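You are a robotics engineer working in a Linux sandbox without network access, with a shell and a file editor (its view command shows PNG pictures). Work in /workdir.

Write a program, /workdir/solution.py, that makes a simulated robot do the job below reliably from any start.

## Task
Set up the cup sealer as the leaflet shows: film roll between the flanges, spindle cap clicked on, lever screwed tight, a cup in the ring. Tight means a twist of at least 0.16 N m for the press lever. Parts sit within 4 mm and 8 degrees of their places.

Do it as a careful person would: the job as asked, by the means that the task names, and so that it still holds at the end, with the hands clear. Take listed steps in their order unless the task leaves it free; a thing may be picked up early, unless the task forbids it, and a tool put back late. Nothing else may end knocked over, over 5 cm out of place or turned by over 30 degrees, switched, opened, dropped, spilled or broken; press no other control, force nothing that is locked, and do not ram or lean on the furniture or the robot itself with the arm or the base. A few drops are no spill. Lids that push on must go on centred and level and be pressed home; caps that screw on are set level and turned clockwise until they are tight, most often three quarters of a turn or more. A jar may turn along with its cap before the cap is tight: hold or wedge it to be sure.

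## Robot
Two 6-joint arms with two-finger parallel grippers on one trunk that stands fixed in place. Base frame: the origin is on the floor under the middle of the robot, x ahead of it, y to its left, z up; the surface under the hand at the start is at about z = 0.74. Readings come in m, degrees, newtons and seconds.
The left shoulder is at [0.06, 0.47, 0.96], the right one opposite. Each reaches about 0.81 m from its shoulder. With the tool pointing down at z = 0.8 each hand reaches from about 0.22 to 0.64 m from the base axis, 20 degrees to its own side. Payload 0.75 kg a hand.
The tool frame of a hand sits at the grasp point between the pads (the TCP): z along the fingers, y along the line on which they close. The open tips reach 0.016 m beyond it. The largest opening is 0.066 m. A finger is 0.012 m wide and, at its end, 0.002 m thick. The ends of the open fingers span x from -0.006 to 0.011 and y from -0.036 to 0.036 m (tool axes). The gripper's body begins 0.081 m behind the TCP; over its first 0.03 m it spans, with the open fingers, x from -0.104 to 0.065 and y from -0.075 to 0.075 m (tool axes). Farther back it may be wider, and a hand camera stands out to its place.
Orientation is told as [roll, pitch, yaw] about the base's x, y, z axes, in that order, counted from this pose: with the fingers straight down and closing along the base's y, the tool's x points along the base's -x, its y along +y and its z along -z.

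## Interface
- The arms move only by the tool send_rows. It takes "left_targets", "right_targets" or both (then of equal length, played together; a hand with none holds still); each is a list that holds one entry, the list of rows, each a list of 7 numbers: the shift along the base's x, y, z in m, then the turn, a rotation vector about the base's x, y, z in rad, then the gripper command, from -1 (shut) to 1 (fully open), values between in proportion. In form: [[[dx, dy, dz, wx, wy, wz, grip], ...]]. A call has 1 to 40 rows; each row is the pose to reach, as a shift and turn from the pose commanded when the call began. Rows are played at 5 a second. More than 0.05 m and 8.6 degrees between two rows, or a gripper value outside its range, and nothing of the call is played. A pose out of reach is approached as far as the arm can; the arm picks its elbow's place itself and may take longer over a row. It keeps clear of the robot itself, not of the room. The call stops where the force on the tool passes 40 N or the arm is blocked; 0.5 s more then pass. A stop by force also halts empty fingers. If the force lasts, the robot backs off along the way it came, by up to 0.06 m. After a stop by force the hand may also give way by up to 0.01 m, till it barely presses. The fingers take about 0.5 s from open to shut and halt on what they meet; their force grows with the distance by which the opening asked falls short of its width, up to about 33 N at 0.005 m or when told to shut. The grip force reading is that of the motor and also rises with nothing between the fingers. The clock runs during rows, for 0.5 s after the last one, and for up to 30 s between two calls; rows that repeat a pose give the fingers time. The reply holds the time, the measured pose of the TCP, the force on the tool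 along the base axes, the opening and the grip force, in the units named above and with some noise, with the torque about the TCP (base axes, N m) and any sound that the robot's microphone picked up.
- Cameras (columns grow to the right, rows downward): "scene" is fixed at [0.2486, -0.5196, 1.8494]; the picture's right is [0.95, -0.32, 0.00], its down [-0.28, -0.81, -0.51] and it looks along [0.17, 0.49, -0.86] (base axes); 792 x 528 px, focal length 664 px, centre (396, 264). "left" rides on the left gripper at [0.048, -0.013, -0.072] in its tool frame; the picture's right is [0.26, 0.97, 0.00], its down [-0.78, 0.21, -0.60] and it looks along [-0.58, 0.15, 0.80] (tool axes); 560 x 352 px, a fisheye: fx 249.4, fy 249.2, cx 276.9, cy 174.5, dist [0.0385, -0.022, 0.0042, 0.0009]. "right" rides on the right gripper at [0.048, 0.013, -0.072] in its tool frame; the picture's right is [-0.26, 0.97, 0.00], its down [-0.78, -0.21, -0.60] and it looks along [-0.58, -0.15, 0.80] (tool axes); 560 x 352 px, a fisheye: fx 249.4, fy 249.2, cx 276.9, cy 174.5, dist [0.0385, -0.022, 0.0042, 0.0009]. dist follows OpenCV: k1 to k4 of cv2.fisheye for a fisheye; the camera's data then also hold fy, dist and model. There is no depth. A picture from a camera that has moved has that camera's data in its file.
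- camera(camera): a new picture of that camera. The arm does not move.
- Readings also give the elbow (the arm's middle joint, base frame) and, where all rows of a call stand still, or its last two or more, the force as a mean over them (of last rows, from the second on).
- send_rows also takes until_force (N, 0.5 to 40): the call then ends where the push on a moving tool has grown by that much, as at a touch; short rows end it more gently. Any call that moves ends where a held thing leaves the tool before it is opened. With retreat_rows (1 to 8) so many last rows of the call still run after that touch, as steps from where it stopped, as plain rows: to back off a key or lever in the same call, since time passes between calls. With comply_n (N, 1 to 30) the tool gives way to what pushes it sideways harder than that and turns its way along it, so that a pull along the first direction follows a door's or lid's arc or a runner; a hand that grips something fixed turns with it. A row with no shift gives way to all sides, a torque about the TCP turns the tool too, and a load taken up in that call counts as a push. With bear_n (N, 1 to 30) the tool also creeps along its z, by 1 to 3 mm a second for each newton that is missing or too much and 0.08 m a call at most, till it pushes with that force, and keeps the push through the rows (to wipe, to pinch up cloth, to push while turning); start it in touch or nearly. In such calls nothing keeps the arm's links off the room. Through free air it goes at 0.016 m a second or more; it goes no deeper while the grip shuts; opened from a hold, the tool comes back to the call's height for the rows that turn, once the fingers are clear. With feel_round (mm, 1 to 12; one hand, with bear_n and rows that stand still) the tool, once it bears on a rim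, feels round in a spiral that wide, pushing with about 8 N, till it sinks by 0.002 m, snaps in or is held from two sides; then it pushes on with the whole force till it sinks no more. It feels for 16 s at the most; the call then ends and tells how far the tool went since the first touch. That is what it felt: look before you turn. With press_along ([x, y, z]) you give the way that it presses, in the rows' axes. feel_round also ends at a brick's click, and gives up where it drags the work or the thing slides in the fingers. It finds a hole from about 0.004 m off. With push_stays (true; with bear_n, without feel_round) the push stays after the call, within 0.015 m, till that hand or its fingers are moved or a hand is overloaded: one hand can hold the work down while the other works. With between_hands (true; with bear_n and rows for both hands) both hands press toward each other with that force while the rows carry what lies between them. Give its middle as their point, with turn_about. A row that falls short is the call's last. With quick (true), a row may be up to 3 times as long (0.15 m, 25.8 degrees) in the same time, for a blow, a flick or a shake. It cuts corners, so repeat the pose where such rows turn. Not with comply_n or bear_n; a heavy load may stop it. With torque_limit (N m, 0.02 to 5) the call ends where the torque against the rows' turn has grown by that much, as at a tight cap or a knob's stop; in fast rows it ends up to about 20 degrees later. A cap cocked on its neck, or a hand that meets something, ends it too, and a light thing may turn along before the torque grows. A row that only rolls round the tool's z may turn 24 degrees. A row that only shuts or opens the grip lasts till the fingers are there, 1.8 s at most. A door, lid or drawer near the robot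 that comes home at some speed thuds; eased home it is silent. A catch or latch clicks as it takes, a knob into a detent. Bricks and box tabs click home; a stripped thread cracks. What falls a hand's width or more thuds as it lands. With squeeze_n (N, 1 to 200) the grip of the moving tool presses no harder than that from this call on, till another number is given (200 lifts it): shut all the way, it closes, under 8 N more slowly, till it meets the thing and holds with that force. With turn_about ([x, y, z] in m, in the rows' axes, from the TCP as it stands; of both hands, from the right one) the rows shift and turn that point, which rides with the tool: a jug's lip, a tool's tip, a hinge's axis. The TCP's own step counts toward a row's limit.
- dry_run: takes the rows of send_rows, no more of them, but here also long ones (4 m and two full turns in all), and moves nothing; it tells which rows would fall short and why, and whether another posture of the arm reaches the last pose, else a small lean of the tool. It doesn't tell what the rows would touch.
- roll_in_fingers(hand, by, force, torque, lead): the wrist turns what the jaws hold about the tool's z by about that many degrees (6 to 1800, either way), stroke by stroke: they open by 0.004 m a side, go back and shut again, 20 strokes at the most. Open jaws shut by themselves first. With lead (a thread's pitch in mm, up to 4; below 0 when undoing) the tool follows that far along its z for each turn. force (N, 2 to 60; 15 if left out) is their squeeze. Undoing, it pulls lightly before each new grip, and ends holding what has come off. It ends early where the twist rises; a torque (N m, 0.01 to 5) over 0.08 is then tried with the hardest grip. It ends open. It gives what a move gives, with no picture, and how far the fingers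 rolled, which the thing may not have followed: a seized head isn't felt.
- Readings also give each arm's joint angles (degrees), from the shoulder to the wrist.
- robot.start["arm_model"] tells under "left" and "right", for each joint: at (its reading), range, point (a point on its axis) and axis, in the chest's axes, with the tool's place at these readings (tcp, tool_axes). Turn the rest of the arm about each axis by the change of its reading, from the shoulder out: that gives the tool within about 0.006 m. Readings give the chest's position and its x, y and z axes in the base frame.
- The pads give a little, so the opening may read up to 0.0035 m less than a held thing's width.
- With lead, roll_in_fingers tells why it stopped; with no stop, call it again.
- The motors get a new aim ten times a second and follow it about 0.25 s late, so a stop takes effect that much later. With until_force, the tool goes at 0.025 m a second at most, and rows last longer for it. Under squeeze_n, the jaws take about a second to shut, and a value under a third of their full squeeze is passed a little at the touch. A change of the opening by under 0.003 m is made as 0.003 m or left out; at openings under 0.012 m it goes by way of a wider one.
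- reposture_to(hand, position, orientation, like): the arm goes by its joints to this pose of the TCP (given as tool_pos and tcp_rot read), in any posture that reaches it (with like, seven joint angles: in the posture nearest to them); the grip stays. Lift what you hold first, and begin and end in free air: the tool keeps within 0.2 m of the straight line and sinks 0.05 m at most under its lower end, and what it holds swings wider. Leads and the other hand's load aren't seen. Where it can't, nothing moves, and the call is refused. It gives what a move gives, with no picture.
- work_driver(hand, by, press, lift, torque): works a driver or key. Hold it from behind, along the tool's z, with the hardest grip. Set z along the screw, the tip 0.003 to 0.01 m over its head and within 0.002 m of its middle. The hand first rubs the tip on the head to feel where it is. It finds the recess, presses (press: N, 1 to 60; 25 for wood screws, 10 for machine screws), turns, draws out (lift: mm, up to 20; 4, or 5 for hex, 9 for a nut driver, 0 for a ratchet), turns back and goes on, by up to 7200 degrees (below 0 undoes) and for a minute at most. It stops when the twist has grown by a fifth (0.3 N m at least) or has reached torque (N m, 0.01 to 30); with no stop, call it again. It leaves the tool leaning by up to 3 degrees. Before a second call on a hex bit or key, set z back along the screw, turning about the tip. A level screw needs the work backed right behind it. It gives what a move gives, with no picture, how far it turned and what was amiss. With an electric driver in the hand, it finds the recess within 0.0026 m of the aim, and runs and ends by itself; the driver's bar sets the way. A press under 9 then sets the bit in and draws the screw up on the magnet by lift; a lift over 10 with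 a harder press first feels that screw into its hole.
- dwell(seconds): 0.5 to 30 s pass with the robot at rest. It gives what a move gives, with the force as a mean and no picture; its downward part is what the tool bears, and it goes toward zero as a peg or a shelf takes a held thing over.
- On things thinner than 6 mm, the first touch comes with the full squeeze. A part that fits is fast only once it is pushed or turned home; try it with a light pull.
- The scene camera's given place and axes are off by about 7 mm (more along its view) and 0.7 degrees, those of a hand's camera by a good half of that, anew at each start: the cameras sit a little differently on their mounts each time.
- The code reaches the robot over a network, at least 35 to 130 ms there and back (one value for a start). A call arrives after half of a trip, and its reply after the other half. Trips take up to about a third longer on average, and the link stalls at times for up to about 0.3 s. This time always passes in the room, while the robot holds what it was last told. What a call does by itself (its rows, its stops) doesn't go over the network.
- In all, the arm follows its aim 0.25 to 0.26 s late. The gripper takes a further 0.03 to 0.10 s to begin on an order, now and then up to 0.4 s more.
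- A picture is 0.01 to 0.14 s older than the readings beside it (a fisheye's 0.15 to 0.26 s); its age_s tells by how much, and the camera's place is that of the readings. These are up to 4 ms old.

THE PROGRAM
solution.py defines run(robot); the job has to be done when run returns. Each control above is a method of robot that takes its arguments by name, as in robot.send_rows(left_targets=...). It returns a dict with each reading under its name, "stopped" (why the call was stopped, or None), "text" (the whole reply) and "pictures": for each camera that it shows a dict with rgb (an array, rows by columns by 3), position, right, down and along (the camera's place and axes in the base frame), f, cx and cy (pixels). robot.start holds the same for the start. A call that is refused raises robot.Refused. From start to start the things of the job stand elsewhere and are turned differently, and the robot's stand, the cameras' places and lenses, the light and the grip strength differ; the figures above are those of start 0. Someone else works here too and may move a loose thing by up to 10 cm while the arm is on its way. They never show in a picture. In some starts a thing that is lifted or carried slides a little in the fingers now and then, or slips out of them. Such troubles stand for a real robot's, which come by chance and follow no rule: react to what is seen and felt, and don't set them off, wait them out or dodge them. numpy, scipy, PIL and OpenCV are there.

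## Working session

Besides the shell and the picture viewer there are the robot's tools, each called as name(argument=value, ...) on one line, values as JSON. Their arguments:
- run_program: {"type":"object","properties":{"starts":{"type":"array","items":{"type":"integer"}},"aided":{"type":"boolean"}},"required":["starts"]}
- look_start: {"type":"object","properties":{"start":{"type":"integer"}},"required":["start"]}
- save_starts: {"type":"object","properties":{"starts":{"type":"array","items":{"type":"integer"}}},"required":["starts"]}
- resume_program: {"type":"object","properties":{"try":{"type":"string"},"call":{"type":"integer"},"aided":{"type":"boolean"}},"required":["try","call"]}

Start 0 reads:
time: 0.0
left_tool_pos: [0.2598, 0.1308, 1.1695]
left_tcp_rot: [0.5, 0.3, -0.1]
left_ft_force: [-0.5, -0.8, -0.4]
left_wrist_torque: [-0.05, 0.01, 0.01]
left_opening: 0.0659
left_finger_force: 0.1
left_joint angles: [59.5, 13.0, 0.0, 51.3, 0.0, 116.3, 59.3]
left_elbow: [0.124, 0.362, 1.2389]
right_tool_pos: [0.2693, -0.1087, 1.1404]
right_tcp_rot: [-0.6, 0.3, 0.1]
right_ft_force: [-0.1, -0.5, 0.3]
right_wrist_torque: [0.01, -0.01, 0.04]
right_opening: 0.0659
right_finger_force: 0.1
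right_joint angles: [59.9, 16.0, 0.0, 52.9, 0.0, 111.8, 59.7]
right_elbow: [0.13, -0.349, 1.2322]
chest position: [-0.0, 0.0001, 0.96]
chest axes: [[1.0, 0.0, 0.0], [0.0, 1.0, 0.0], [0.0, 0.0, 1.0]]
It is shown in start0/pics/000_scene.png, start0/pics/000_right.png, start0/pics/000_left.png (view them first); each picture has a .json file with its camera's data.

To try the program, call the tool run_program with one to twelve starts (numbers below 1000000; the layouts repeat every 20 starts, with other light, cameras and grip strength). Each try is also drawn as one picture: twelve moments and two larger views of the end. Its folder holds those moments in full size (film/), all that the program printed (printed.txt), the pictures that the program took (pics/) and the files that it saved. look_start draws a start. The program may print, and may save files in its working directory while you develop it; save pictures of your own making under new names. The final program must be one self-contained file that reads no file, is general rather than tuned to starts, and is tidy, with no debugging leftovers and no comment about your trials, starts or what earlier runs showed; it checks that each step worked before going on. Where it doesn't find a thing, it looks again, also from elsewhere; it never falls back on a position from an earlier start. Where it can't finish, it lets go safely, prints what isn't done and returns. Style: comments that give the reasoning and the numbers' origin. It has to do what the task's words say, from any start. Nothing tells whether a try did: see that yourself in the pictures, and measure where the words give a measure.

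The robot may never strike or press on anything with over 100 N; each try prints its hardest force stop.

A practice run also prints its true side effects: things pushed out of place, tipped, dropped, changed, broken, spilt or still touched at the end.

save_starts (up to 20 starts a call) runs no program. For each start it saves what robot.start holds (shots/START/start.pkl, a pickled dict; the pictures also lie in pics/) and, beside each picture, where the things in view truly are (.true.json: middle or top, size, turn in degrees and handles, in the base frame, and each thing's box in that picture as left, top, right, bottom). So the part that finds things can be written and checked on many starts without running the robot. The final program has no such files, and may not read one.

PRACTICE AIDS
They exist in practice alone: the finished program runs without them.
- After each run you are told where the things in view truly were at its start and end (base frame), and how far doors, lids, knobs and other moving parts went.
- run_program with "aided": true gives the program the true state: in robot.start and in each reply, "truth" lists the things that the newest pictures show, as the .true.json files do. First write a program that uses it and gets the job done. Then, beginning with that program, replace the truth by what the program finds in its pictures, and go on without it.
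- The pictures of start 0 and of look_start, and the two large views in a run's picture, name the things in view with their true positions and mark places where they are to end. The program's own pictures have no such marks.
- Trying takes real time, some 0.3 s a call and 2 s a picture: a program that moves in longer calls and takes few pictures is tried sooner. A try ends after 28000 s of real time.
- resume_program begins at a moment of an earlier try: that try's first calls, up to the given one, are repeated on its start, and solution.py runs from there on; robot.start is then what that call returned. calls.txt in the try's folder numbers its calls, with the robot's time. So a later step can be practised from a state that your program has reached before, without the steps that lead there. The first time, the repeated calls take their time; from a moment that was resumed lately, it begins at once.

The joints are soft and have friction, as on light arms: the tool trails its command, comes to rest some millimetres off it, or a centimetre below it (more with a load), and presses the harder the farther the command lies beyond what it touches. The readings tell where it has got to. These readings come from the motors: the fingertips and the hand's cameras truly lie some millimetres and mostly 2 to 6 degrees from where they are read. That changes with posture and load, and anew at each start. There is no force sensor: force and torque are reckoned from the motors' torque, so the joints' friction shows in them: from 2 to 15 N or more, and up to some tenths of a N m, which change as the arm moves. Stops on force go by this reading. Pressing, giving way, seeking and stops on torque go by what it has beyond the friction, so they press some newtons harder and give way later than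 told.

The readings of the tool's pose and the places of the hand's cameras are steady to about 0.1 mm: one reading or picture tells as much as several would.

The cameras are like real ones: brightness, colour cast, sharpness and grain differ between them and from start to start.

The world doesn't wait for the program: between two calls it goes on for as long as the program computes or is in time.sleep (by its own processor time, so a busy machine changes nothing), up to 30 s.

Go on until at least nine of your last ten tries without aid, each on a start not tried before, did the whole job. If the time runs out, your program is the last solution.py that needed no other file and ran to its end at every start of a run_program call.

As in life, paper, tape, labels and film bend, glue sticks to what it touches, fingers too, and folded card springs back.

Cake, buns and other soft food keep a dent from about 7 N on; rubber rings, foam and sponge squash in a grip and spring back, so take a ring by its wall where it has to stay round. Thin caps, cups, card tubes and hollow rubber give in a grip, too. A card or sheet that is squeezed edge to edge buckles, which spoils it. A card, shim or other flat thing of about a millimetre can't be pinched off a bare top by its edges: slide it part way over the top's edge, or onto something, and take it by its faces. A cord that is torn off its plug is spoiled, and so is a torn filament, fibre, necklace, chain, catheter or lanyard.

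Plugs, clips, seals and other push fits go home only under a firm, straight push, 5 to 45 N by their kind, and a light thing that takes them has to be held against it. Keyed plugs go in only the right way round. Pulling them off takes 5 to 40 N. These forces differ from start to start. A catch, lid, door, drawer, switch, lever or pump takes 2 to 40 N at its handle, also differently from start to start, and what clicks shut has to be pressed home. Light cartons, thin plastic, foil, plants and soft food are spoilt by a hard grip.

```bash
cd /workdir; ls -laR . | head -60; cat start0/pics/*.json; nproc; free -g; python3 -V
```

```text
.:
total 16
drwxr-xr-x  4 agent agent 4096 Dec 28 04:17 .
drwxr-xr-x 22 root  root  4096 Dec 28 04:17 ..
drwxr-xr-x  2 agent agent 4096 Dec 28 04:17 pics
drwxr-xr-x  3 agent agent 4096 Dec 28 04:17 start0

./pics:
total 8
drwxr-xr-x 2 agent agent 4096 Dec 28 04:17 .
drwxr-xr-x 4 agent agent 4096 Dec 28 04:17 ..

./start0:
total 12
drwxr-xr-x 3 agent agent 4096 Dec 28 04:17 .
drwxr-xr-x 4 agent agent 4096 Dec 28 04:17 ..
drwxr-xr-x 2 agent agent 4096 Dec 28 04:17 pics

./start0/pics:
total 1156
drwxr-xr-x 2 agent agent   4096 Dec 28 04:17 .
drwxr-xr-x 3 agent agent   4096 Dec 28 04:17 ..
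-rw-r--r-- 1 agent agent    271 Jan  1  1970 000_left.json
-rw-r--r-- 1 agent agent 279024 Jan  1  1970 000_left.png
-rw-r--r-- 1 agent agent    276 Jan  1  1970 000_right.json
-rw-r--r-- 1 agent agent 286819 Jan  1  1970 000_right.png
-rw-r--r-- 1 agent agent    195 Jan  1  1970 000_scene.json
-rw-r--r-- 1 agent agent 586311 Jan  1  1970 000_scene.png
{"position": [0.2119, 0.1172, 1.2421], "right": [-0.2539, 0.9672, 0.01], "down": [0.7791, 0.1984, 0.5948], "along": [0.5732, 0.1588, -0.8039], "f": 249.4, "cx": 276.9, "cy": 174.5, "fy": 249.2, "dist": [0.0385, -0.022, 0.0042, 0.0009], "model": "fisheye", "age_s": 0.213}{"position": [0.2216, -0.0958, 1.2127], "right": [0.2532, 0.9673, -0.0099], "down": [0.7791, -0.1979, 0.5948], "along": [0.5735, -0.1584, -0.8038], "f": 249.4, "cx": 276.9, "cy": 174.5, "fy": 249.2, "dist": [0.0385, -0.022, 0.0042, 0.0009], "model": "fisheye", "age_s": 0.231}{"position": [0.2486, -0.5196, 1.8494], "right": [0.946, -0.324, 0.0], "down": [-0.278, -0.8116, -0.5138], "along": [0.1665, 0.486, -0.8579], "f": 664.1, "cx": 396.0, "cy": 264.0, "age_s": 0.129}2
               total        used        free      shared  buff/cache   available
Mem:               3           0           3           0           0           3
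Swap:              0           0           0
Python 3.13.15
```

View /workdir/start0/pics/000_scene.png

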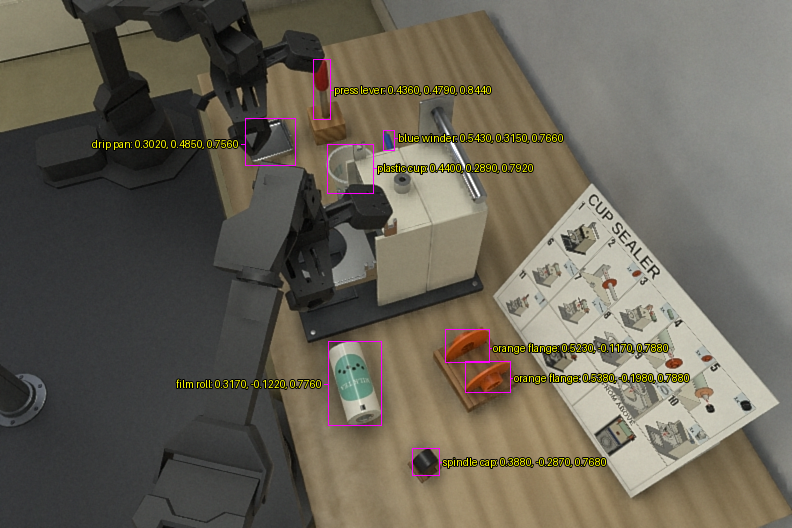

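View /workdir/start0/pics/000_right.png

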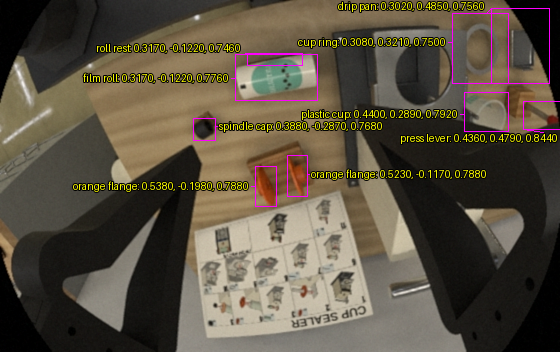

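View /workdir/start0/pics/000_left.png

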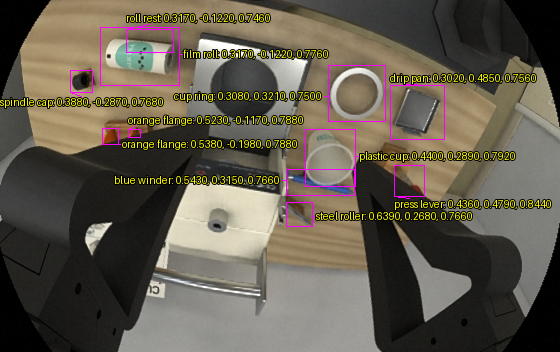

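save_starts(starts=[0,1,2,3,4,5,6,7,8,9,10,11,12,13,14,15,16,17,18,19])

```text
shots/0: start.pkl, pics/000_scene.true.json, pics/000_right.true.json, pics/000_left.true.json
shots/1: start.pkl, pics/000_scene.true.json, pics/000_right.true.json, pics/000_left.true.json
shots/2: start.pkl, pics/000_scene.true.json, pics/000_right.true.json, pics/000_left.true.json
shots/3: start.pkl, pics/000_scene.true.json, pics/000_right.true.json, pics/000_left.true.json
shots/4: start.pkl, pics/000_scene.true.json, pics/000_right.true.json, pics/000_left.true.json
shots/5: start.pkl, pics/000_scene.true.json, pics/000_right.true.json, pics/000_left.true.json
shots/6: start.pkl, pics/000_scene.true.json, pics/000_right.true.json, pics/000_left.true.json
shots/7: start.pkl, pics/000_scene.true.json, pics/000_right.true.json, pics/000_left.true.json
shots/8: start.pkl, pics/000_scene.true.json, pics/000_right.true.json, pics/000_left.true.json
shots/9: start.pkl, pics/000_scene.true.json, pics/000_right.true.json, pics/000_left.true.json
shots/10: start.pkl, pics/000_scene.true.json, pics/000_right.true.json, pics/000_left.true.json
shots/11: start.pkl, pics/000_scene.true.json, pics/000_right.true.json, pics/000_left.true.json
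shots/12: start.pkl, pics/000_scene.true.json, pics/000_right.true.json, pics/000_left.true.json
shots/13: start.pkl, pics/000_scene.true.json, pics/000_right.true.json, pics/000_left.true.json
shots/14: start.pkl, pics/000_scene.true.json, pics/000_right.true.json, pics/000_left.true.json
shots/15: start.pkl, pics/000_scene.true.json, pics/000_right.true.json, pics/000_left.true.json
shots/16: start.pkl, pics/000_scene.true.json, pics/000_right.true.json, pics/000_left.true.json
shots/17: start.pkl, pics/000_scene.true.json, pics/000_right.true.json, pics/000_left.true.json
shots/18: start.pkl, pics/000_scene.true.json, pics/000_right.true.json, pics/000_left.true.json
shots/19: start.pkl, pics/000_scene.true.json, pics/000_right.true.json, pics/000_left.true.json
```

look_start(start=1)

```text
time: 0.0
left_tool_pos: [0.2661, 0.1152, 1.1403]
left_tcp_rot: [0.5, 0.5, -0.1]
left_ft_force: [0.1, -0.2, 0.0]
left_wrist_torque: [-0.03, -0.01, -0.02]
left_opening: 0.066
left_finger_force: 0.1
left_joint angles: [59.8, 14.2, 0.0, 55.5, 0.2, 111.0, 59.8]
left_elbow: [0.126, 0.3559, 1.2359]
right_tool_pos: [0.312, -0.168, 1.1411]
right_tcp_rot: [-0.5, 0.4, 0.0]
right_ft_force: [-0.7, 0.5, -0.2]
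right_wrist_torque: [0.01, -0.06, 0.0]
right_opening: 0.066
right_finger_force: 0.1
right_joint angles: [50.1, 10.1, 0.0, 61.3, 0.0, 109.3, 50.0]
right_elbow: [0.131, -0.385, 1.2451]
chest position: [-0.0001, -0.0, 0.9598]
chest axes: [[1.0, 0.0, 0.0], [0.0, 1.0, 0.0], [0.0, 0.0, 1.0]]
pictures: runs/002_start1/pics/000_scene.png, runs/002_start1/pics/000_right.png, runs/002_start1/pics/000_left.png
```

```bash
cd /workdir; ls -R shots/0; cat shots/0/pics/000_scene.true.json; echo; cat shots/0/pics/000_left.true.json; echo; python3 -c "
import pickle
d=pickle.load(open('shots/0/start.pkl','rb'))
for k,v in d.items():
    if k=='pictures':
        for c,p in v.items(): print(c,{a:(b if a!='rgb' else b.shape) for a,b in p.items()})
    else: print(k,v)
"
```

```text
shots/0:
pics
start.pkl

shots/0/pics:
000_left.json
000_left.png
000_left.true.json
000_right.json
000_right.png
000_right.true.json
000_scene.json
000_scene.png
000_scene.true.json
{"time_s": 0.0, "things": [{"name": "orange flange", "centre": [0.523, -0.117, 0.788], "size": [0.088, 0.088, 0.02], "yaw": 100.0, "tilt": 92, "foot_top_z": [0.743, 0.832], "box": [445, 329, 489, 362]}, {"name": "orange flange", "centre": [0.538, -0.198, 0.788], "size": [0.088, 0.088, 0.02], "yaw": 100.0, "tilt": 92, "foot_top_z": [0.743, 0.832], "box": [465, 361, 510, 392]}, {"name": "film roll", "centre": [0.317, -0.122, 0.776], "size": [0.057, 0.057, 0.13], "yaw": 180.0, "tilt": 90, "foot_top_z": [0.747, 0.805], "box": [328, 341, 381, 425]}, {"name": "steel roller", "centre": [0.639, 0.268, 0.766], "size": [0.016, 0.016, 0.182], "yaw": 47.0, "tilt": 90, "foot_top_z": [0.758, 0.774]}, {"name": "blue winder", "centre": [0.543, 0.315, 0.766], "size": [0.03, 0.03, 0.2], "yaw": 86.0, "tilt": 90, "foot_top_z": [0.751, 0.781], "box":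 [383, 130, 394, 150]}, {"name": "drip pan", "centre": [0.302, 0.485, 0.756], "size": [0.1, 0.099, 0.032], "yaw": 94.0, "tilt": 0, "foot_top_z": [0.74, 0.772], "box": [245, 118, 295, 165]}, {"name": "cup ring", "centre": [0.308, 0.321, 0.75], "size": [0.112, 0.112, 0.02], "yaw": -87.0, "tilt": 0, "foot_top_z": [0.74, 0.76]}, {"name": "plastic cup", "centre": [0.44, 0.289, 0.792], "size": [0.096, 0.096, 0.105], "yaw": -103.0, "tilt": 0, "foot_top_z": [0.74, 0.845], "box": [327, 144, 373, 193]}, {"name": "spindle cap", "centre": [0.388, -0.287, 0.768], "size": [0.038, 0.038, 0.027], "yaw": -72.0, "tilt": 89, "foot_top_z": [0.748, 0.787], "box": [412, 448, 439, 475]}, {"name": "press lever", "centre": [0.436, 0.479, 0.844], "size": [0.03, 0.03, 0.2], "yaw": -91.0, "tilt": 0, "foot_top_z": [0.744, 0.944], "box": [313, 59, 330, 119]}, {"name": "roll rest", "centre": [0.317, -0.122, 0.746], "size": [0.1, 0.056, 0.012], "yaw": -91.0, "tilt": 0, "foot_top_z": [0.74, 0.752]}]}
{"time_s": 0.0, "things": [{"name": "orange flange", "centre": [0.523, -0.117, 0.788], "size": [0.088, 0.088, 0.02], "yaw": 100.0, "tilt": 92, "foot_top_z": [0.743, 0.832], "box": [128, 129, 140, 137]}, {"name": "orange flange", "centre": [0.538, -0.198, 0.788], "size": [0.088, 0.088, 0.02], "yaw": 100.0, "tilt": 92, "foot_top_z": [0.743, 0.832], "box": [102, 128, 118, 144]}, {"name": "film roll", "centre": [0.317, -0.122, 0.776], "size": [0.057, 0.057, 0.13], "yaw": 180.0, "tilt": 90, "foot_top_z": [0.747, 0.805], "box": [100, 27, 179, 85]}, {"name": "steel roller", "centre": [0.639, 0.268, 0.766], "size": [0.016, 0.016, 0.182], "yaw": 47.0, "tilt": 90, "foot_top_z": [0.758, 0.774], "box": [286, 202, 312, 226]}, {"name": "blue winder", "centre": [0.543, 0.315, 0.766], "size": [0.03, 0.03, 0.2], "yaw": 86.0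, "tilt": 90, "foot_top_z": [0.751, 0.781], "box": [286, 169, 354, 195]}, {"name": "drip pan", "centre": [0.302, 0.485, 0.756], "size": [0.1, 0.099, 0.032], "yaw": 94.0, "tilt": 0, "foot_top_z": [0.74, 0.772], "box": [390, 85, 444, 139]}, {"name": "cup ring", "centre": [0.308, 0.321, 0.75], "size": [0.112, 0.112, 0.02], "yaw": -87.0, "tilt": 0, "foot_top_z": [0.74, 0.76], "box": [328, 65, 385, 121]}, {"name": "plastic cup", "centre": [0.44, 0.289, 0.792], "size": [0.096, 0.096, 0.105], "yaw": -103.0, "tilt": 0, "foot_top_z": [0.74, 0.845], "box": [305, 129, 355, 186]}, {"name": "spindle cap", "centre": [0.388, -0.287, 0.768], "size": [0.038, 0.038, 0.027], "yaw": -72.0, "tilt": 89, "foot_top_z": [0.748, 0.787], "box": [70, 70, 92, 92]}, {"name": "press lever", "centre": [0.436, 0.479, 0.844], "size": [0.03, 0.03, 0.2], "yaw": -91.0, "tilt": 0, "foot_top_z": [0.744, 0.944], "box": [394, 165, 424, 196]}, {"name": "roll rest", "centre": [0.317, -0.122, 0.746], "size": [0.1, 0.056, 0.012], "yaw": -91.0, "tilt": 0, "foot_top_z": [0.74, 0.752], "box": [126, 29, 173, 52]}]}
stopped None
text time: 0.0
left_tool_pos: [0.2598, 0.1308, 1.1695]
left_tcp_rot: [0.5, 0.3, -0.1]
left_ft_force: [-0.5, -0.8, -0.4]
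left_wrist_torque: [-0.05, 0.01, 0.01]
left_opening: 0.0659
left_finger_force: 0.1
left_joint angles: [59.5, 13.0, 0.0, 51.3, 0.0, 116.3, 59.3]
left_elbow: [0.124, 0.362, 1.2389]
right_tool_pos: [0.2693, -0.1087, 1.1404]
right_tcp_rot: [-0.6, 0.3, 0.1]
right_ft_force: [-0.1, -0.5, 0.3]
right_wrist_torque: [0.01, -0.01, 0.04]
right_opening: 0.0659
right_finger_force: 0.1
right_joint angles: [59.9, 16.0, 0.0, 52.9, 0.0, 111.8, 59.7]
right_elbow: [0.13, -0.349, 1.2322]
chest position: [-0.0, 0.0001, 0.96]
chest axes: [[1.0, 0.0, 0.0], [0.0, 1.0, 0.0], [0.0, 0.0, 1.0]]
time 0.0
left_tool_pos [0.2598, 0.1308, 1.1695]
left_tcp_rot [0.5, 0.3, -0.1]
left_ft_force [-0.5, -0.8, -0.4]
left_wrist_torque [-0.05, 0.01, 0.01]
left_opening 0.0659
left_finger_force 0.1
left_joint angles [59.5, 13.0, 0.0, 51.3, 0.0, 116.3, 59.3]
left_elbow [0.124, 0.362, 1.2389]
right_tool_pos [0.2693, -0.1087, 1.1404]
right_tcp_rot [-0.6, 0.3, 0.1]
right_ft_force [-0.1, -0.5, 0.3]
right_wrist_torque [0.01, -0.01, 0.04]
right_opening 0.0659
right_finger_force 0.1
right_joint angles [59.9, 16.0, 0.0, 52.9, 0.0, 111.8, 59.7]
right_elbow [0.13, -0.349, 1.2322]
chest position [-0.0, 0.0001, 0.96]
chest axes [[1.0, 0.0, 0.0], [0.0, 1.0, 0.0], [0.0, 0.0, 1.0]]
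scene {'position': array([ 0.2486, -0.5196,  1.8494]), 'right': array([ 0.946, -0.324,  0.   ]), 'down': array([-0.278 , -0.8116, -0.5138]), 'along': array([ 0.1665,  0.486 , -0.8579]), 'f': 664.1, 'cx': 396.0, 'cy': 264.0, 'age_s': 0.129, 'rgb': (528, 792, 3)}
right {'position': array([ 0.2216, -0.0958,  1.2127]), 'right': array([ 0.2532,  0.9673, -0.0099]), 'down': array([ 0.7791, -0.1979,  0.5948]), 'along': array([ 0.5735, -0.1584, -0.8038]), 'f': 249.4, 'cx': 276.9, 'cy': 174.5, 'fy': 249.2, 'dist': array([ 0.0385, -0.022 ,  0.0042,  0.0009]), 'model': 'fisheye', 'age_s': 0.231, 'rgb': (352, 560, 3)}
left {'position': array([0.2119, 0.1172, 1.2421]), 'right': array([-0.2539,  0.9672,  0.01  ]), 'down': array([0.7791, 0.1984, 0.5948]), 'along': array([ 0.5732,  0.1588, -0.8039]), 'f': 249.4, 'cx': 276.9, 'cy': 174.5, 'fy': 249.2, 'dist': array([ 0.0385, -0.022 ,  0.0042,  0.0009]), 'model': 'fisheye', 'age_s': 0.213, 'rgb': (352, 560, 3)}
arm_model {'left': {'at': [59.49, 13.0, 0.0, 51.28, 0.05, 116.31, 59.34], 'range': [[-175.0, 175.0], [-104.0, 70.0], [0.0, 0.0], [2.0, 178.0], [-175.0, 175.0], [-105.0, 126.0], [-175.0, 175.0]], 'point': [[0.06, 0.47, -0.0481], [0.06, 0.47, 0.0], [0.06, 0.47, 0.0], [0.1237, 0.3619, 0.2789], [0.2152, 0.2066, 0.3657], [0.2609, 0.129, 0.4091], [0.2603, 0.1299, 0.3044]], 'axis': [[0.0, 0.0, -1.0], [0.8616, 0.5077, 0.0], [0.0, 0.0, 0.0], [0.8616, 0.5077, 0.0], [-0.4574, 0.7762, -0.434], [0.8617, 0.5073, -0.0008], [0.0058, -0.0084, 0.9999]], 'slides': [False, False, False, False, False, False, False], 'tcp': [0.2598, 0.1307, 0.2094], 'tool_axes': [[-1.0, 0.0022, 0.0051], [0.0023, 1.0, 0.0084], [-0.0051, 0.0084, -1.0]]}, 'right': {'at': [59.92, 16.01, 0.0, 52.85, 0.02, 111.8, 59.75], 'range': [[-175.0, 175.0], [-104.0, 70.0], [0.0, 0.0], [2.0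, 178.0], [-175.0, 175.0], [-105.0, 126.0], [-175.0, 175.0]], 'point': [[0.06, -0.47, -0.048], [0.06, -0.47, 0.0], [0.06, -0.47, 0.0], [0.1301, -0.3489, 0.272], [0.2236, -0.1875, 0.3441], [0.2704, -0.1068, 0.3802], [0.2698, -0.1078, 0.2754]], 'axis': [[0.0, 0.0, 1.0], [-0.8653, 0.5012, 0.0], [0.0, 0.0, 0.0], [-0.8653, 0.5012, 0.0], [0.4675, 0.8071, 0.3607], [-0.8654, 0.5011, 0.0003], [-0.006, -0.0098, -0.9999]], 'slides': [False, False, False, False, False, False, False], 'tcp': [0.2693, -0.1087, 0.1804], 'tool_axes': [[-1.0, -0.0023, 0.0053], [-0.0024, 0.9999, -0.0098], [-0.0052, -0.0098, -0.9999]]}}
```

View /workdir/runs/002_start1/pics/000_scene.png

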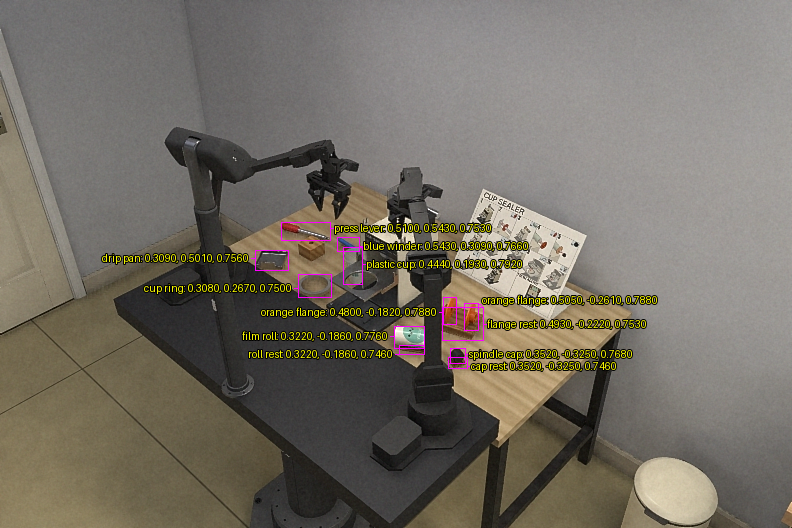

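```bash
cd /workdir; mkdir -p tmp; cat > mont.py <<'E'
import sys
from PIL import Image, ImageDraw
def mont(files, out, cols, scale=1.0, labels=None):
    ims=[Image.open(f).convert('RGB') if isinstance(f,str) else f for f in files]
    w=int(max(i.width for i in ims)*scale); h=int(max(i.height for i in ims)*scale)
    rows=(len(ims)+cols-1)//cols
    M=Image.new('RGB',(w*cols,h*rows))
    for k,i in enumerate(ims):
        i=i.resize((int(i.width*scale),int(i.height*scale)),Image.LANCZOS)
        ImageDraw.Draw(i).text((3,3),str(labels[k] if labels else k),fill=(255,255,0))
        M.paste(i,(k%cols*w,k//cols*h))
    M.save(out)
if __name__=='__main__':
    mont(sys.argv[4:],sys.argv[1],int(sys.argv[2]),float(sys.argv[3]),[f.split('/')[-1] for f in sys.argv[4:]])
E
python3 -c "
from mont import *
mont(['shots/%d/pics/000_scene.png'%i for i in range(0,10)],'tmp/m1.png',3,0.8,list(range(10)))
mont(['shots/%d/pics/000_scene.png'%i for i in range(10,20)],'tmp/m2.png',3,0.8,list(range(10,20)))
"
python3 - <<'E'
import json
for s in range(20):
    th={}
    for c in ['scene','left','right']:
        for i,t in enumerate(json.load(open(f'shots/{s}/pics/000_{c}.true.json'))['things']):
            th[(t['name'],tuple(t['centre']))]=t
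    print('---',s, json.load(open(f'shots/{s}/pics/000_scene.json'))['position'])
    for k,t in th.items(): print('  ',t['name'],t['centre'],t['size'],t['yaw'],t['tilt'],{a:b for a,b in t.items() if a not in('name','centre','size','yaw','tilt','box','foot_top_z')})
E
```

```text
--- 0 [0.2486, -0.5196, 1.8494]
   orange flange [0.523, -0.117, 0.788] [0.088, 0.088, 0.02] 100.0 92 {}
   orange flange [0.538, -0.198, 0.788] [0.088, 0.088, 0.02] 100.0 92 {}
   film roll [0.317, -0.122, 0.776] [0.057, 0.057, 0.13] 180.0 90 {}
   steel roller [0.639, 0.268, 0.766] [0.016, 0.016, 0.182] 47.0 90 {}
   blue winder [0.543, 0.315, 0.766] [0.03, 0.03, 0.2] 86.0 90 {}
   drip pan [0.302, 0.485, 0.756] [0.1, 0.099, 0.032] 94.0 0 {}
   cup ring [0.308, 0.321, 0.75] [0.112, 0.112, 0.02] -87.0 0 {}
   plastic cup [0.44, 0.289, 0.792] [0.096, 0.096, 0.105] -103.0 0 {}
   spindle cap [0.388, -0.287, 0.768] [0.038, 0.038, 0.027] -72.0 89 {}
   press lever [0.436, 0.479, 0.844] [0.03, 0.03, 0.2] -91.0 0 {}
   roll rest [0.317, -0.122, 0.746] [0.1, 0.056, 0.012] -91.0 0 {}
--- 1 [-0.9596, -1.2932, 2.2642]
   orange flange [0.48, -0.182, 0.788] [0.088, 0.088, 0.02] 108.0 92 {}
   orange flange [0.505, -0.261, 0.788] [0.088, 0.088, 0.02] 108.0 92 {}
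   film roll [0.322, -0.186, 0.776] [0.057, 0.057, 0.13] -149.0 90 {}
   steel roller [0.652, 0.228, 0.766] [0.016, 0.016, 0.182] 91.0 90 {}
   blue winder [0.543, 0.309, 0.766] [0.03, 0.03, 0.2] 86.0 90 {}
   drip pan [0.309, 0.501, 0.756] [0.1, 0.099, 0.032] -53.0 0 {}
   cup ring [0.308, 0.267, 0.75] [0.112, 0.112, 0.02] -91.0 0 {}
   plastic cup [0.444, 0.193, 0.792] [0.096, 0.096, 0.105] -102.0 0 {}
   spindle cap [0.352, -0.325, 0.768] [0.038, 0.038, 0.027] -112.0 89 {}
   press lever [0.51, 0.543, 0.753] [0.03, 0.03, 0.2] -70.0 87 {}
   roll rest [0.322, -0.186, 0.746] [0.1, 0.056, 0.012] -59.0 0 {}
   cap rest [0.352, -0.325, 0.746] [0.04, 0.044, 0.012] -112.0 0 {}
   flange rest [0.493, -0.222, 0.753] [0.12, 0.104, 0.027] -72.0 0 {}
--- 2 [0.3372, -0.8227, 1.7983]
   orange flange [0.53, -0.248, 0.788] [0.088, 0.088, 0.02] 118.0 92 {}
   orange flange [0.569, -0.321, 0.788] [0.088, 0.088, 0.02] 118.0 92 {}
   film roll [0.325, -0.262, 0.776] [0.057, 0.057, 0.13] 142.0 90 {}
   steel roller [0.633, 0.25, 0.766] [0.016, 0.016, 0.182] 74.0 90 {}
   blue winder [0.575, 0.229, 0.767] [0.03, 0.03, 0.2] 1.0 94 {}
   drip pan [0.358, 0.479, 0.756] [0.1, 0.099, 0.032] -41.0 0 {}
   cup ring [0.333, 0.187, 0.75] [0.112, 0.112, 0.02] -101.0 0 {}
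   plastic cup [0.48, 0.22, 0.792] [0.096, 0.096, 0.105] -90.0 0 {}
   spindle cap [0.434, -0.428, 0.768] [0.038, 0.038, 0.027] -72.0 89 {}
   press lever [0.54, 0.325, 0.753] [0.03, 0.03, 0.2] 163.0 87 {}
   roll rest [0.325, -0.262, 0.746] [0.1, 0.056, 0.012] -129.0 0 {}
--- 3 [-0.4545, 1.2565, 2.0757]
   orange flange [0.555, -0.161, 0.788] [0.088, 0.088, 0.02] 56.0 92 {}
   orange flange [0.509, -0.229, 0.788] [0.088, 0.088, 0.02] 56.0 92 {}
   film roll [0.351, -0.153, 0.776] [0.057, 0.057, 0.13] -169.0 90 {}
   steel roller [0.657, 0.29, 0.766] [0.016, 0.016, 0.182] 34.0 90 {}
   blue winder [0.565, 0.346, 0.766] [0.03, 0.03, 0.2] 90.0 90 {}
   drip pan [0.324, 0.476, 0.756] [0.1, 0.099, 0.032] -67.0 0 {}
   cup ring [0.339, 0.298, 0.75] [0.112, 0.112, 0.02] -99.0 0 {}
   plastic cup [0.48, 0.32, 0.792] [0.096, 0.096, 0.105] -90.0 0 {}
   spindle cap [0.356, -0.337, 0.768] [0.038, 0.038, 0.027] -70.0 89 {}
   press lever [0.476, 0.394, 0.753] [0.03, 0.03, 0.2] -47.0 87 {}
   roll rest [0.351, -0.153, 0.746] [0.1, 0.056, 0.012] -80.0 0 {}
--- 4 [-0.4184, -0.8195, 1.798]
   orange flange [0.517, -0.204, 0.788] [0.088, 0.088, 0.02] 78.0 92 {}
   orange flange [0.5, -0.285, 0.788] [0.088, 0.088, 0.02] 78.0 92 {}
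   film roll [0.371, -0.134, 0.776] [0.057, 0.057, 0.13] 153.0 90 {}
   steel roller [0.636, 0.313, 0.766] [0.016, 0.016, 0.182] 116.0 90 {}
   blue winder [0.565, 0.296, 0.766] [0.03, 0.03, 0.2] 90.0 90 {}
   drip pan [0.334, 0.532, 0.756] [0.1, 0.099, 0.032] -147.0 0 {}
   cup ring [0.324, 0.269, 0.75] [0.112, 0.112, 0.02] -57.0 0 {}
   plastic cup [0.474, 0.261, 0.792] [0.096, 0.096, 0.105] -80.0 0 {}
   spindle cap [0.385, -0.283, 0.768] [0.038, 0.038, 0.027] -79.0 89 {}
   press lever [0.459, 0.368, 0.753] [0.03, 0.03, 0.2] 140.0 87 {}
   roll rest [0.371, -0.134, 0.746] [0.1, 0.056, 0.012] -118.0 0 {}
--- 5 [-0.0011, -0.7435, 2.162]
   orange flange [0.466, -0.194, 0.788] [0.088, 0.088, 0.02] 75.0 92 {}
   orange flange [0.445, -0.274, 0.788] [0.088, 0.088, 0.02] 75.0 92 {}
   film roll [0.327, -0.18, 0.776] [0.057, 0.057, 0.13] -169.0 90 {}
   steel roller [0.68, 0.215, 0.766] [0.016, 0.016, 0.182] 130.0 90 {}
   blue winder [0.588, 0.279, 0.766] [0.03, 0.03, 0.2] 77.0 90 {}
   drip pan [0.352, 0.501, 0.756] [0.1, 0.099, 0.032] 119.0 0 {}
   cup ring [0.336, 0.308, 0.75] [0.112, 0.112, 0.02] -113.0 0 {}
   plastic cup [0.48, 0.257, 0.792] [0.096, 0.096, 0.105] -86.0 0 {}
   spindle cap [0.42, -0.362, 0.768] [0.038, 0.038, 0.027] -56.0 89 {}
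   press lever [0.562, 0.411, 0.753] [0.03, 0.03, 0.2] -33.0 87 {}
   roll rest [0.327, -0.18, 0.746] [0.1, 0.056, 0.012] -80.0 0 {}
   flange rest [0.456, -0.234, 0.753] [0.12, 0.104, 0.027] -105.0 0 {}
--- 6 [0.0028, -0.6916, 2.1924]
   orange flange [0.52, -0.135, 0.788] [0.088, 0.088, 0.02] 106.0 92 {}
   orange flange [0.542, -0.215, 0.788] [0.088, 0.088, 0.02] 106.0 92 {}
   film roll [0.383, -0.14, 0.776] [0.057, 0.057, 0.13] 152.0 90 {}
   steel roller [0.724, 0.3, 0.766] [0.016, 0.016, 0.182] 62.0 90 {}
   blue winder [0.618, 0.327, 0.766] [0.03, 0.03, 0.2] 63.0 90 {}
   drip pan [0.348, 0.488, 0.756] [0.1, 0.099, 0.032] 57.0 0 {}
   cup ring [0.331, 0.285, 0.75] [0.112, 0.112, 0.02] -76.0 0 {}
   plastic cup [0.493, 0.313, 0.792] [0.096, 0.096, 0.105] -91.0 0 {}
   spindle cap [0.445, -0.284, 0.768] [0.038, 0.038, 0.027] -95.0 89 {}
   press lever [0.536, 0.584, 0.753] [0.03, 0.03, 0.2] -174.0 87 {}
   roll rest [0.383, -0.14, 0.746] [0.1, 0.056, 0.012] -119.0 0 {}
--- 7 [0.4127, -0.8251, 1.6008]
   orange flange [0.551, -0.196, 0.788] [0.088, 0.088, 0.02] 110.0 92 {}
   orange flange [0.579, -0.274, 0.788] [0.088, 0.088, 0.02] 110.0 92 {}
   film roll [0.433, -0.2, 0.776] [0.057, 0.057, 0.13] -170.0 90 {}
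   steel roller [0.688, 0.29, 0.766] [0.016, 0.016, 0.182] 115.0 90 {}
   blue winder [0.578, 0.26, 0.766] [0.03, 0.03, 0.2] 172.0 90 {}
   drip pan [0.323, 0.47, 0.756] [0.1, 0.099, 0.032] -173.0 0 {}
   cup ring [0.332, 0.28, 0.75] [0.112, 0.112, 0.02] -111.0 0 {}
   plastic cup [0.485, 0.29, 0.792] [0.096, 0.096, 0.105] -86.0 0 {}
   spindle cap [0.377, -0.316, 0.768] [0.038, 0.038, 0.027] -116.0 89 {}
   press lever [0.459, 0.5, 0.753] [0.03, 0.03, 0.2] -110.0 87 {}
   roll rest [0.434, -0.2, 0.746] [0.1, 0.056, 0.012] -80.0 0 {}
   cap rest [0.377, -0.315, 0.746] [0.04, 0.044, 0.012] -116.0 0 {}
--- 8 [0.1643, 0.9402, 1.5385]
   orange flange [0.525, -0.235, 0.788] [0.088, 0.088, 0.02] 105.0 92 {}
   orange flange [0.547, -0.314, 0.788] [0.088, 0.088, 0.02] 105.0 92 {}
   film roll [0.377, -0.178, 0.776] [0.057, 0.057, 0.13] 155.0 90 {}
   steel roller [0.674, 0.198, 0.766] [0.016, 0.016, 0.182] 104.0 90 {}
   blue winder [0.568, 0.255, 0.766] [0.03, 0.03, 0.2] 95.0 90 {}
   drip pan [0.365, 0.356, 0.756] [0.1, 0.099, 0.032] -47.0 0 {}
   cup ring [0.337, 0.186, 0.75] [0.112, 0.112, 0.02] -92.0 0 {}
   plastic cup [0.466, 0.208, 0.792] [0.096, 0.096, 0.105] -93.0 0 {}
   spindle cap [0.56, -0.443, 0.768] [0.038, 0.038, 0.027] -71.0 89 {}
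   press lever [0.576, 0.487, 0.753] [0.03, 0.03, 0.2] -44.0 87 {}
   roll rest [0.377, -0.177, 0.746] [0.1, 0.056, 0.012] -111.0 0 {}
--- 9 [-0.0287, 1.0069, 1.8697]
   orange flange [0.548, -0.15, 0.788] [0.088, 0.088, 0.02] 100.0 92 {}
   orange flange [0.563, -0.231, 0.788] [0.088, 0.088, 0.02] 100.0 92 {}
   film roll [0.382, -0.119, 0.776] [0.057, 0.057, 0.13] -150.0 90 {}
   steel roller [0.733, 0.282, 0.766] [0.016, 0.016, 0.182] 60.0 90 {}
   blue winder [0.612, 0.36, 0.766] [0.03, 0.03, 0.2] 88.0 90 {}
   drip pan [0.356, 0.446, 0.756] [0.1, 0.099, 0.032] 177.0 0 {}
   cup ring [0.355, 0.276, 0.75] [0.112, 0.112, 0.02] -90.0 0 {}
   plastic cup [0.492, 0.347, 0.792] [0.096, 0.096, 0.105] -116.0 0 {}
   spindle cap [0.496, -0.319, 0.768] [0.038, 0.038, 0.027] -116.0 89 {}
   press lever [0.495, 0.51, 0.844] [0.03, 0.03, 0.2] -101.0 0 {}
   roll rest [0.382, -0.119, 0.746] [0.1, 0.056, 0.012] -61.0 0 {}
--- 10 [0.0815, -0.7641, 2.1661]
   orange flange [0.547, -0.148, 0.788] [0.088, 0.088, 0.02] 118.0 92 {}
   orange flange [0.586, -0.221, 0.788] [0.088, 0.088, 0.02] 118.0 92 {}
   film roll [0.403, -0.2, 0.776] [0.057, 0.057, 0.13] -149.0 90 {}
   steel roller [0.671, 0.326, 0.766] [0.016, 0.016, 0.182] 78.0 90 {}
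   blue winder [0.592, 0.385, 0.766] [0.03, 0.03, 0.2] 93.0 90 {}
   drip pan [0.318, 0.504, 0.756] [0.1, 0.099, 0.032] -108.0 0 {}
   cup ring [0.335, 0.293, 0.75] [0.112, 0.112, 0.02] -125.0 0 {}
   plastic cup [0.479, 0.324, 0.792] [0.096, 0.096, 0.105] -93.0 0 {}
   spindle cap [0.355, -0.342, 0.768] [0.038, 0.038, 0.027] -86.0 89 {}
   press lever [0.505, 0.546, 0.753] [0.03, 0.03, 0.2] -175.0 87 {}
   roll rest [0.403, -0.2, 0.746] [0.1, 0.056, 0.012] -60.0 0 {}
--- 11 [0.3321, -0.8158, 1.524]
   orange flange [0.537, -0.124, 0.788] [0.088, 0.088, 0.02] 63.0 92 {}
   orange flange [0.499, -0.198, 0.788] [0.088, 0.088, 0.02] 63.0 92 {}
   film roll [0.385, -0.075, 0.776] [0.057, 0.057, 0.13] 178.0 90 {}
   steel roller [0.72, 0.288, 0.766] [0.016, 0.016, 0.182] 74.0 90 {}
   blue winder [0.624, 0.372, 0.766] [0.03, 0.03, 0.2] 87.0 90 {}
   drip pan [0.349, 0.524, 0.756] [0.1, 0.099, 0.032] -155.0 0 {}
   cup ring [0.329, 0.302, 0.75] [0.112, 0.112, 0.02] -101.0 0 {}
   plastic cup [0.495, 0.298, 0.792] [0.096, 0.096, 0.105] -121.0 0 {}
   spindle cap [0.328, -0.202, 0.768] [0.038, 0.038, 0.027] -61.0 89 {}
   press lever [0.398, 0.528, 0.765] [0.03, 0.03, 0.2] 146.0 96 {}
   roll rest [0.385, -0.075, 0.746] [0.1, 0.056, 0.012] -88.0 0 {}
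   cap rest [0.328, -0.202, 0.746] [0.04, 0.044, 0.012] -61.0 0 {}
--- 12 [-0.2397, -0.9365, 1.7533]
   orange flange [0.52, -0.159, 0.788] [0.088, 0.088, 0.02] 85.0 92 {}
   orange flange [0.512, -0.241, 0.788] [0.088, 0.088, 0.02] 85.0 92 {}
   film roll [0.355, -0.176, 0.776] [0.057, 0.057, 0.13] 155.0 90 {}
   steel roller [0.651, 0.313, 0.766] [0.016, 0.016, 0.182] 99.0 90 {}
   blue winder [0.59, 0.336, 0.766] [0.03, 0.03, 0.2] 85.0 90 {}
   drip pan [0.339, 0.517, 0.756] [0.1, 0.099, 0.032] -103.0 0 {}
   cup ring [0.331, 0.348, 0.75] [0.112, 0.112, 0.02] -161.0 0 {}
   plastic cup [0.48, 0.325, 0.792] [0.096, 0.096, 0.105] -90.0 0 {}
   spindle cap [0.357, -0.311, 0.768] [0.038, 0.038, 0.027] -61.0 89 {}
   press lever [0.504, 0.569, 0.753] [0.03, 0.03, 0.2] -37.0 87 {}
   roll rest [0.355, -0.176, 0.746] [0.1, 0.056, 0.012] -115.0 0 {}
--- 13 [-0.3488, 0.6732, 1.6054]
   orange flange [0.507, -0.137, 0.788] [0.088, 0.088, 0.02] 85.0 92 {}
   orange flange [0.5, -0.22, 0.788] [0.088, 0.088, 0.02] 85.0 92 {}
   film roll [0.368, -0.099, 0.776] [0.057, 0.057, 0.13] 170.0 90 {}
   steel roller [0.68, 0.241, 0.766] [0.016, 0.016, 0.182] 104.0 90 {}
   blue winder [0.602, 0.33, 0.766] [0.03, 0.03, 0.2] 83.0 90 {}
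   drip pan [0.357, 0.526, 0.756] [0.1, 0.099, 0.032] 4.0 0 {}
   cup ring [0.333, 0.293, 0.75] [0.112, 0.112, 0.02] -89.0 0 {}
   plastic cup [0.476, 0.304, 0.792] [0.096, 0.096, 0.105] -82.0 0 {}
   spindle cap [0.566, -0.29, 0.768] [0.038, 0.038, 0.027] -93.0 89 {}
   press lever [0.571, 0.596, 0.753] [0.03, 0.03, 0.2] 145.0 87 {}
   roll rest [0.368, -0.099, 0.746] [0.1, 0.056, 0.012] -101.0 0 {}
--- 14 [0.2373, 0.7663, 1.7563]
   orange flange [0.501, -0.072, 0.788] [0.088, 0.088, 0.02] 88.0 92 {}
   orange flange [0.498, -0.154, 0.788] [0.088, 0.088, 0.02] 88.0 92 {}
   film roll [0.38, -0.151, 0.776] [0.057, 0.057, 0.13] -177.0 90 {}
   steel roller [0.72, 0.277, 0.766] [0.016, 0.016, 0.182] 155.0 90 {}
   blue winder [0.578, 0.335, 0.766] [0.03, 0.03, 0.2] 79.0 90 {}
   drip pan [0.423, 0.508, 0.756] [0.1, 0.099, 0.032] -67.0 0 {}
   cup ring [0.326, 0.301, 0.75] [0.112, 0.112, 0.02] 39.0 0 {}
   plastic cup [0.48, 0.32, 0.792] [0.096, 0.096, 0.105] -90.0 0 {}
   spindle cap [0.355, -0.277, 0.768] [0.038, 0.038, 0.027] -124.0 89 {}
   press lever [0.553, 0.51, 0.844] [0.03, 0.03, 0.2] -88.0 0 {}
   roll rest [0.38, -0.151, 0.746] [0.1, 0.056, 0.012] -88.0 0 {}
   flange rest [0.5, -0.113, 0.753] [0.12, 0.104, 0.027] -92.0 0 {}
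   cap rest [0.355, -0.276, 0.746] [0.04, 0.044, 0.012] -124.0 0 {}
--- 15 [-0.4979, -0.6573, 1.8038]
   orange flange [0.471, -0.062, 0.788] [0.088, 0.088, 0.02] 82.0 92 {}
   orange flange [0.46, -0.144, 0.788] [0.088, 0.088, 0.02] 82.0 92 {}
   film roll [0.327, -0.187, 0.776] [0.057, 0.057, 0.13] 150.0 90 {}
   steel roller [0.697, 0.339, 0.766] [0.016, 0.016, 0.182] 133.0 90 {}
   blue winder [0.593, 0.33, 0.766] [0.03, 0.03, 0.2] 94.0 90 {}
   drip pan [0.364, 0.457, 0.756] [0.1, 0.099, 0.032] 79.0 0 {}
   cup ring [0.354, 0.282, 0.75] [0.112, 0.112, 0.02] -86.0 0 {}
   plastic cup [0.5, 0.328, 0.792] [0.096, 0.096, 0.105] -87.0 0 {}
   spindle cap [0.515, -0.284, 0.768] [0.038, 0.038, 0.027] -83.0 89 {}
   press lever [0.49, 0.604, 0.753] [0.03, 0.03, 0.2] -161.0 87 {}
   roll rest [0.327, -0.187, 0.746] [0.1, 0.056, 0.012] -121.0 0 {}
   flange rest [0.466, -0.103, 0.753] [0.12, 0.104, 0.027] -98.0 0 {}
--- 16 [0.0382, -0.657, 2.1547]
   orange flange [0.495, -0.098, 0.788] [0.088, 0.088, 0.02] 50.0 92 {}
   orange flange [0.442, -0.161, 0.788] [0.088, 0.088, 0.02] 50.0 92 {}
   film roll [0.31, -0.153, 0.776] [0.057, 0.057, 0.13] -165.0 90 {}
   steel roller [0.688, 0.307, 0.766] [0.016, 0.016, 0.182] 135.0 90 {}
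   blue winder [0.577, 0.318, 0.766] [0.03, 0.03, 0.2] 96.0 90 {}
   drip pan [0.353, 0.561, 0.756] [0.1, 0.099, 0.032] -164.0 0 {}
   cup ring [0.338, 0.29, 0.75] [0.112, 0.112, 0.02] -70.0 0 {}
   plastic cup [0.477, 0.339, 0.792] [0.096, 0.096, 0.105] 176.0 0 {}
   spindle cap [0.349, -0.334, 0.768] [0.038, 0.038, 0.027] -106.0 89 {}
   press lever [0.579, 0.546, 0.753] [0.03, 0.03, 0.2] 176.0 87 {}
   roll rest [0.31, -0.153, 0.746] [0.1, 0.056, 0.012] -75.0 0 {}
   flange rest [0.469, -0.129, 0.753] [0.12, 0.104, 0.027] -130.0 0 {}
--- 17 [0.0901, -0.6887, 2.1722]
   orange flange [0.472, -0.062, 0.788] [0.088, 0.088, 0.02] 113.0 92 {}
   orange flange [0.504, -0.138, 0.788] [0.088, 0.088, 0.02] 113.0 92 {}
   film roll [0.344, -0.104, 0.776] [0.057, 0.057, 0.13] -162.0 90 {}
   steel roller [0.666, 0.325, 0.766] [0.016, 0.016, 0.182] 87.0 90 {}
   blue winder [0.59, 0.32, 0.766] [0.03, 0.03, 0.2] 83.0 90 {}
   drip pan [0.325, 0.501, 0.756] [0.1, 0.099, 0.032] -12.0 0 {}
   cup ring [0.331, 0.27, 0.75] [0.112, 0.112, 0.02] -83.0 0 {}
   plastic cup [0.472, 0.315, 0.792] [0.096, 0.096, 0.105] -79.0 0 {}
   spindle cap [0.47, -0.329, 0.768] [0.038, 0.038, 0.027] -108.0 89 {}
   press lever [0.507, 0.549, 0.753] [0.03, 0.03, 0.2] -52.0 87 {}
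   roll rest [0.344, -0.104, 0.746] [0.1, 0.056, 0.012] -73.0 0 {}
   flange rest [0.488, -0.1, 0.753] [0.12, 0.104, 0.027] -67.0 0 {}
--- 18 [0.1284, 0.7789, 1.8075]
   orange flange [0.565, -0.204, 0.788] [0.088, 0.088, 0.02] 91.0 92 {}
   orange flange [0.566, -0.286, 0.788] [0.088, 0.088, 0.02] 91.0 92 {}
   film roll [0.42, -0.123, 0.776] [0.057, 0.057, 0.13] -140.0 90 {}
   steel roller [0.681, 0.271, 0.766] [0.016, 0.016, 0.182] 62.0 90 {}
   blue winder [0.598, 0.33, 0.766] [0.03, 0.03, 0.2] 90.0 90 {}
   drip pan [0.338, 0.459, 0.756] [0.1, 0.099, 0.032] 7.0 0 {}
   cup ring [0.333, 0.222, 0.75] [0.112, 0.112, 0.02] -95.0 0 {}
   plastic cup [0.475, 0.228, 0.792] [0.096, 0.096, 0.105] 163.0 0 {}
   spindle cap [0.434, -0.238, 0.768] [0.038, 0.038, 0.027] -56.0 89 {}
   press lever [0.584, 0.547, 0.753] [0.03, 0.03, 0.2] 138.0 87 {}
   roll rest [0.419, -0.123, 0.746] [0.1, 0.056, 0.012] -51.0 0 {}
   cap rest [0.434, -0.237, 0.746] [0.04, 0.044, 0.012] -56.0 0 {}
--- 19 [0.1234, -0.6178, 1.8219]
   orange flange [0.499, -0.147, 0.788] [0.088, 0.088, 0.02] 125.0 92 {}
   orange flange [0.547, -0.214, 0.788] [0.088, 0.088, 0.02] 125.0 92 {}
   film roll [0.332, -0.152, 0.776] [0.057, 0.057, 0.13] -151.0 90 {}
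   steel roller [0.648, 0.323, 0.766] [0.016, 0.016, 0.182] 120.0 90 {}
   blue winder [0.573, 0.314, 0.766] [0.03, 0.03, 0.2] 85.0 90 {}
   drip pan [0.332, 0.473, 0.756] [0.1, 0.099, 0.032] 43.0 0 {}
   cup ring [0.331, 0.318, 0.75] [0.112, 0.112, 0.02] -78.0 0 {}
   plastic cup [0.471, 0.282, 0.792] [0.096, 0.096, 0.105] -94.0 0 {}
   spindle cap [0.411, -0.355, 0.768] [0.038, 0.038, 0.027] -55.0 89 {}
   press lever [0.496, 0.42, 0.753] [0.03, 0.03, 0.2] -60.0 87 {}
   roll rest [0.332, -0.152, 0.746] [0.1, 0.056, 0.012] -62.0 0 {}
```

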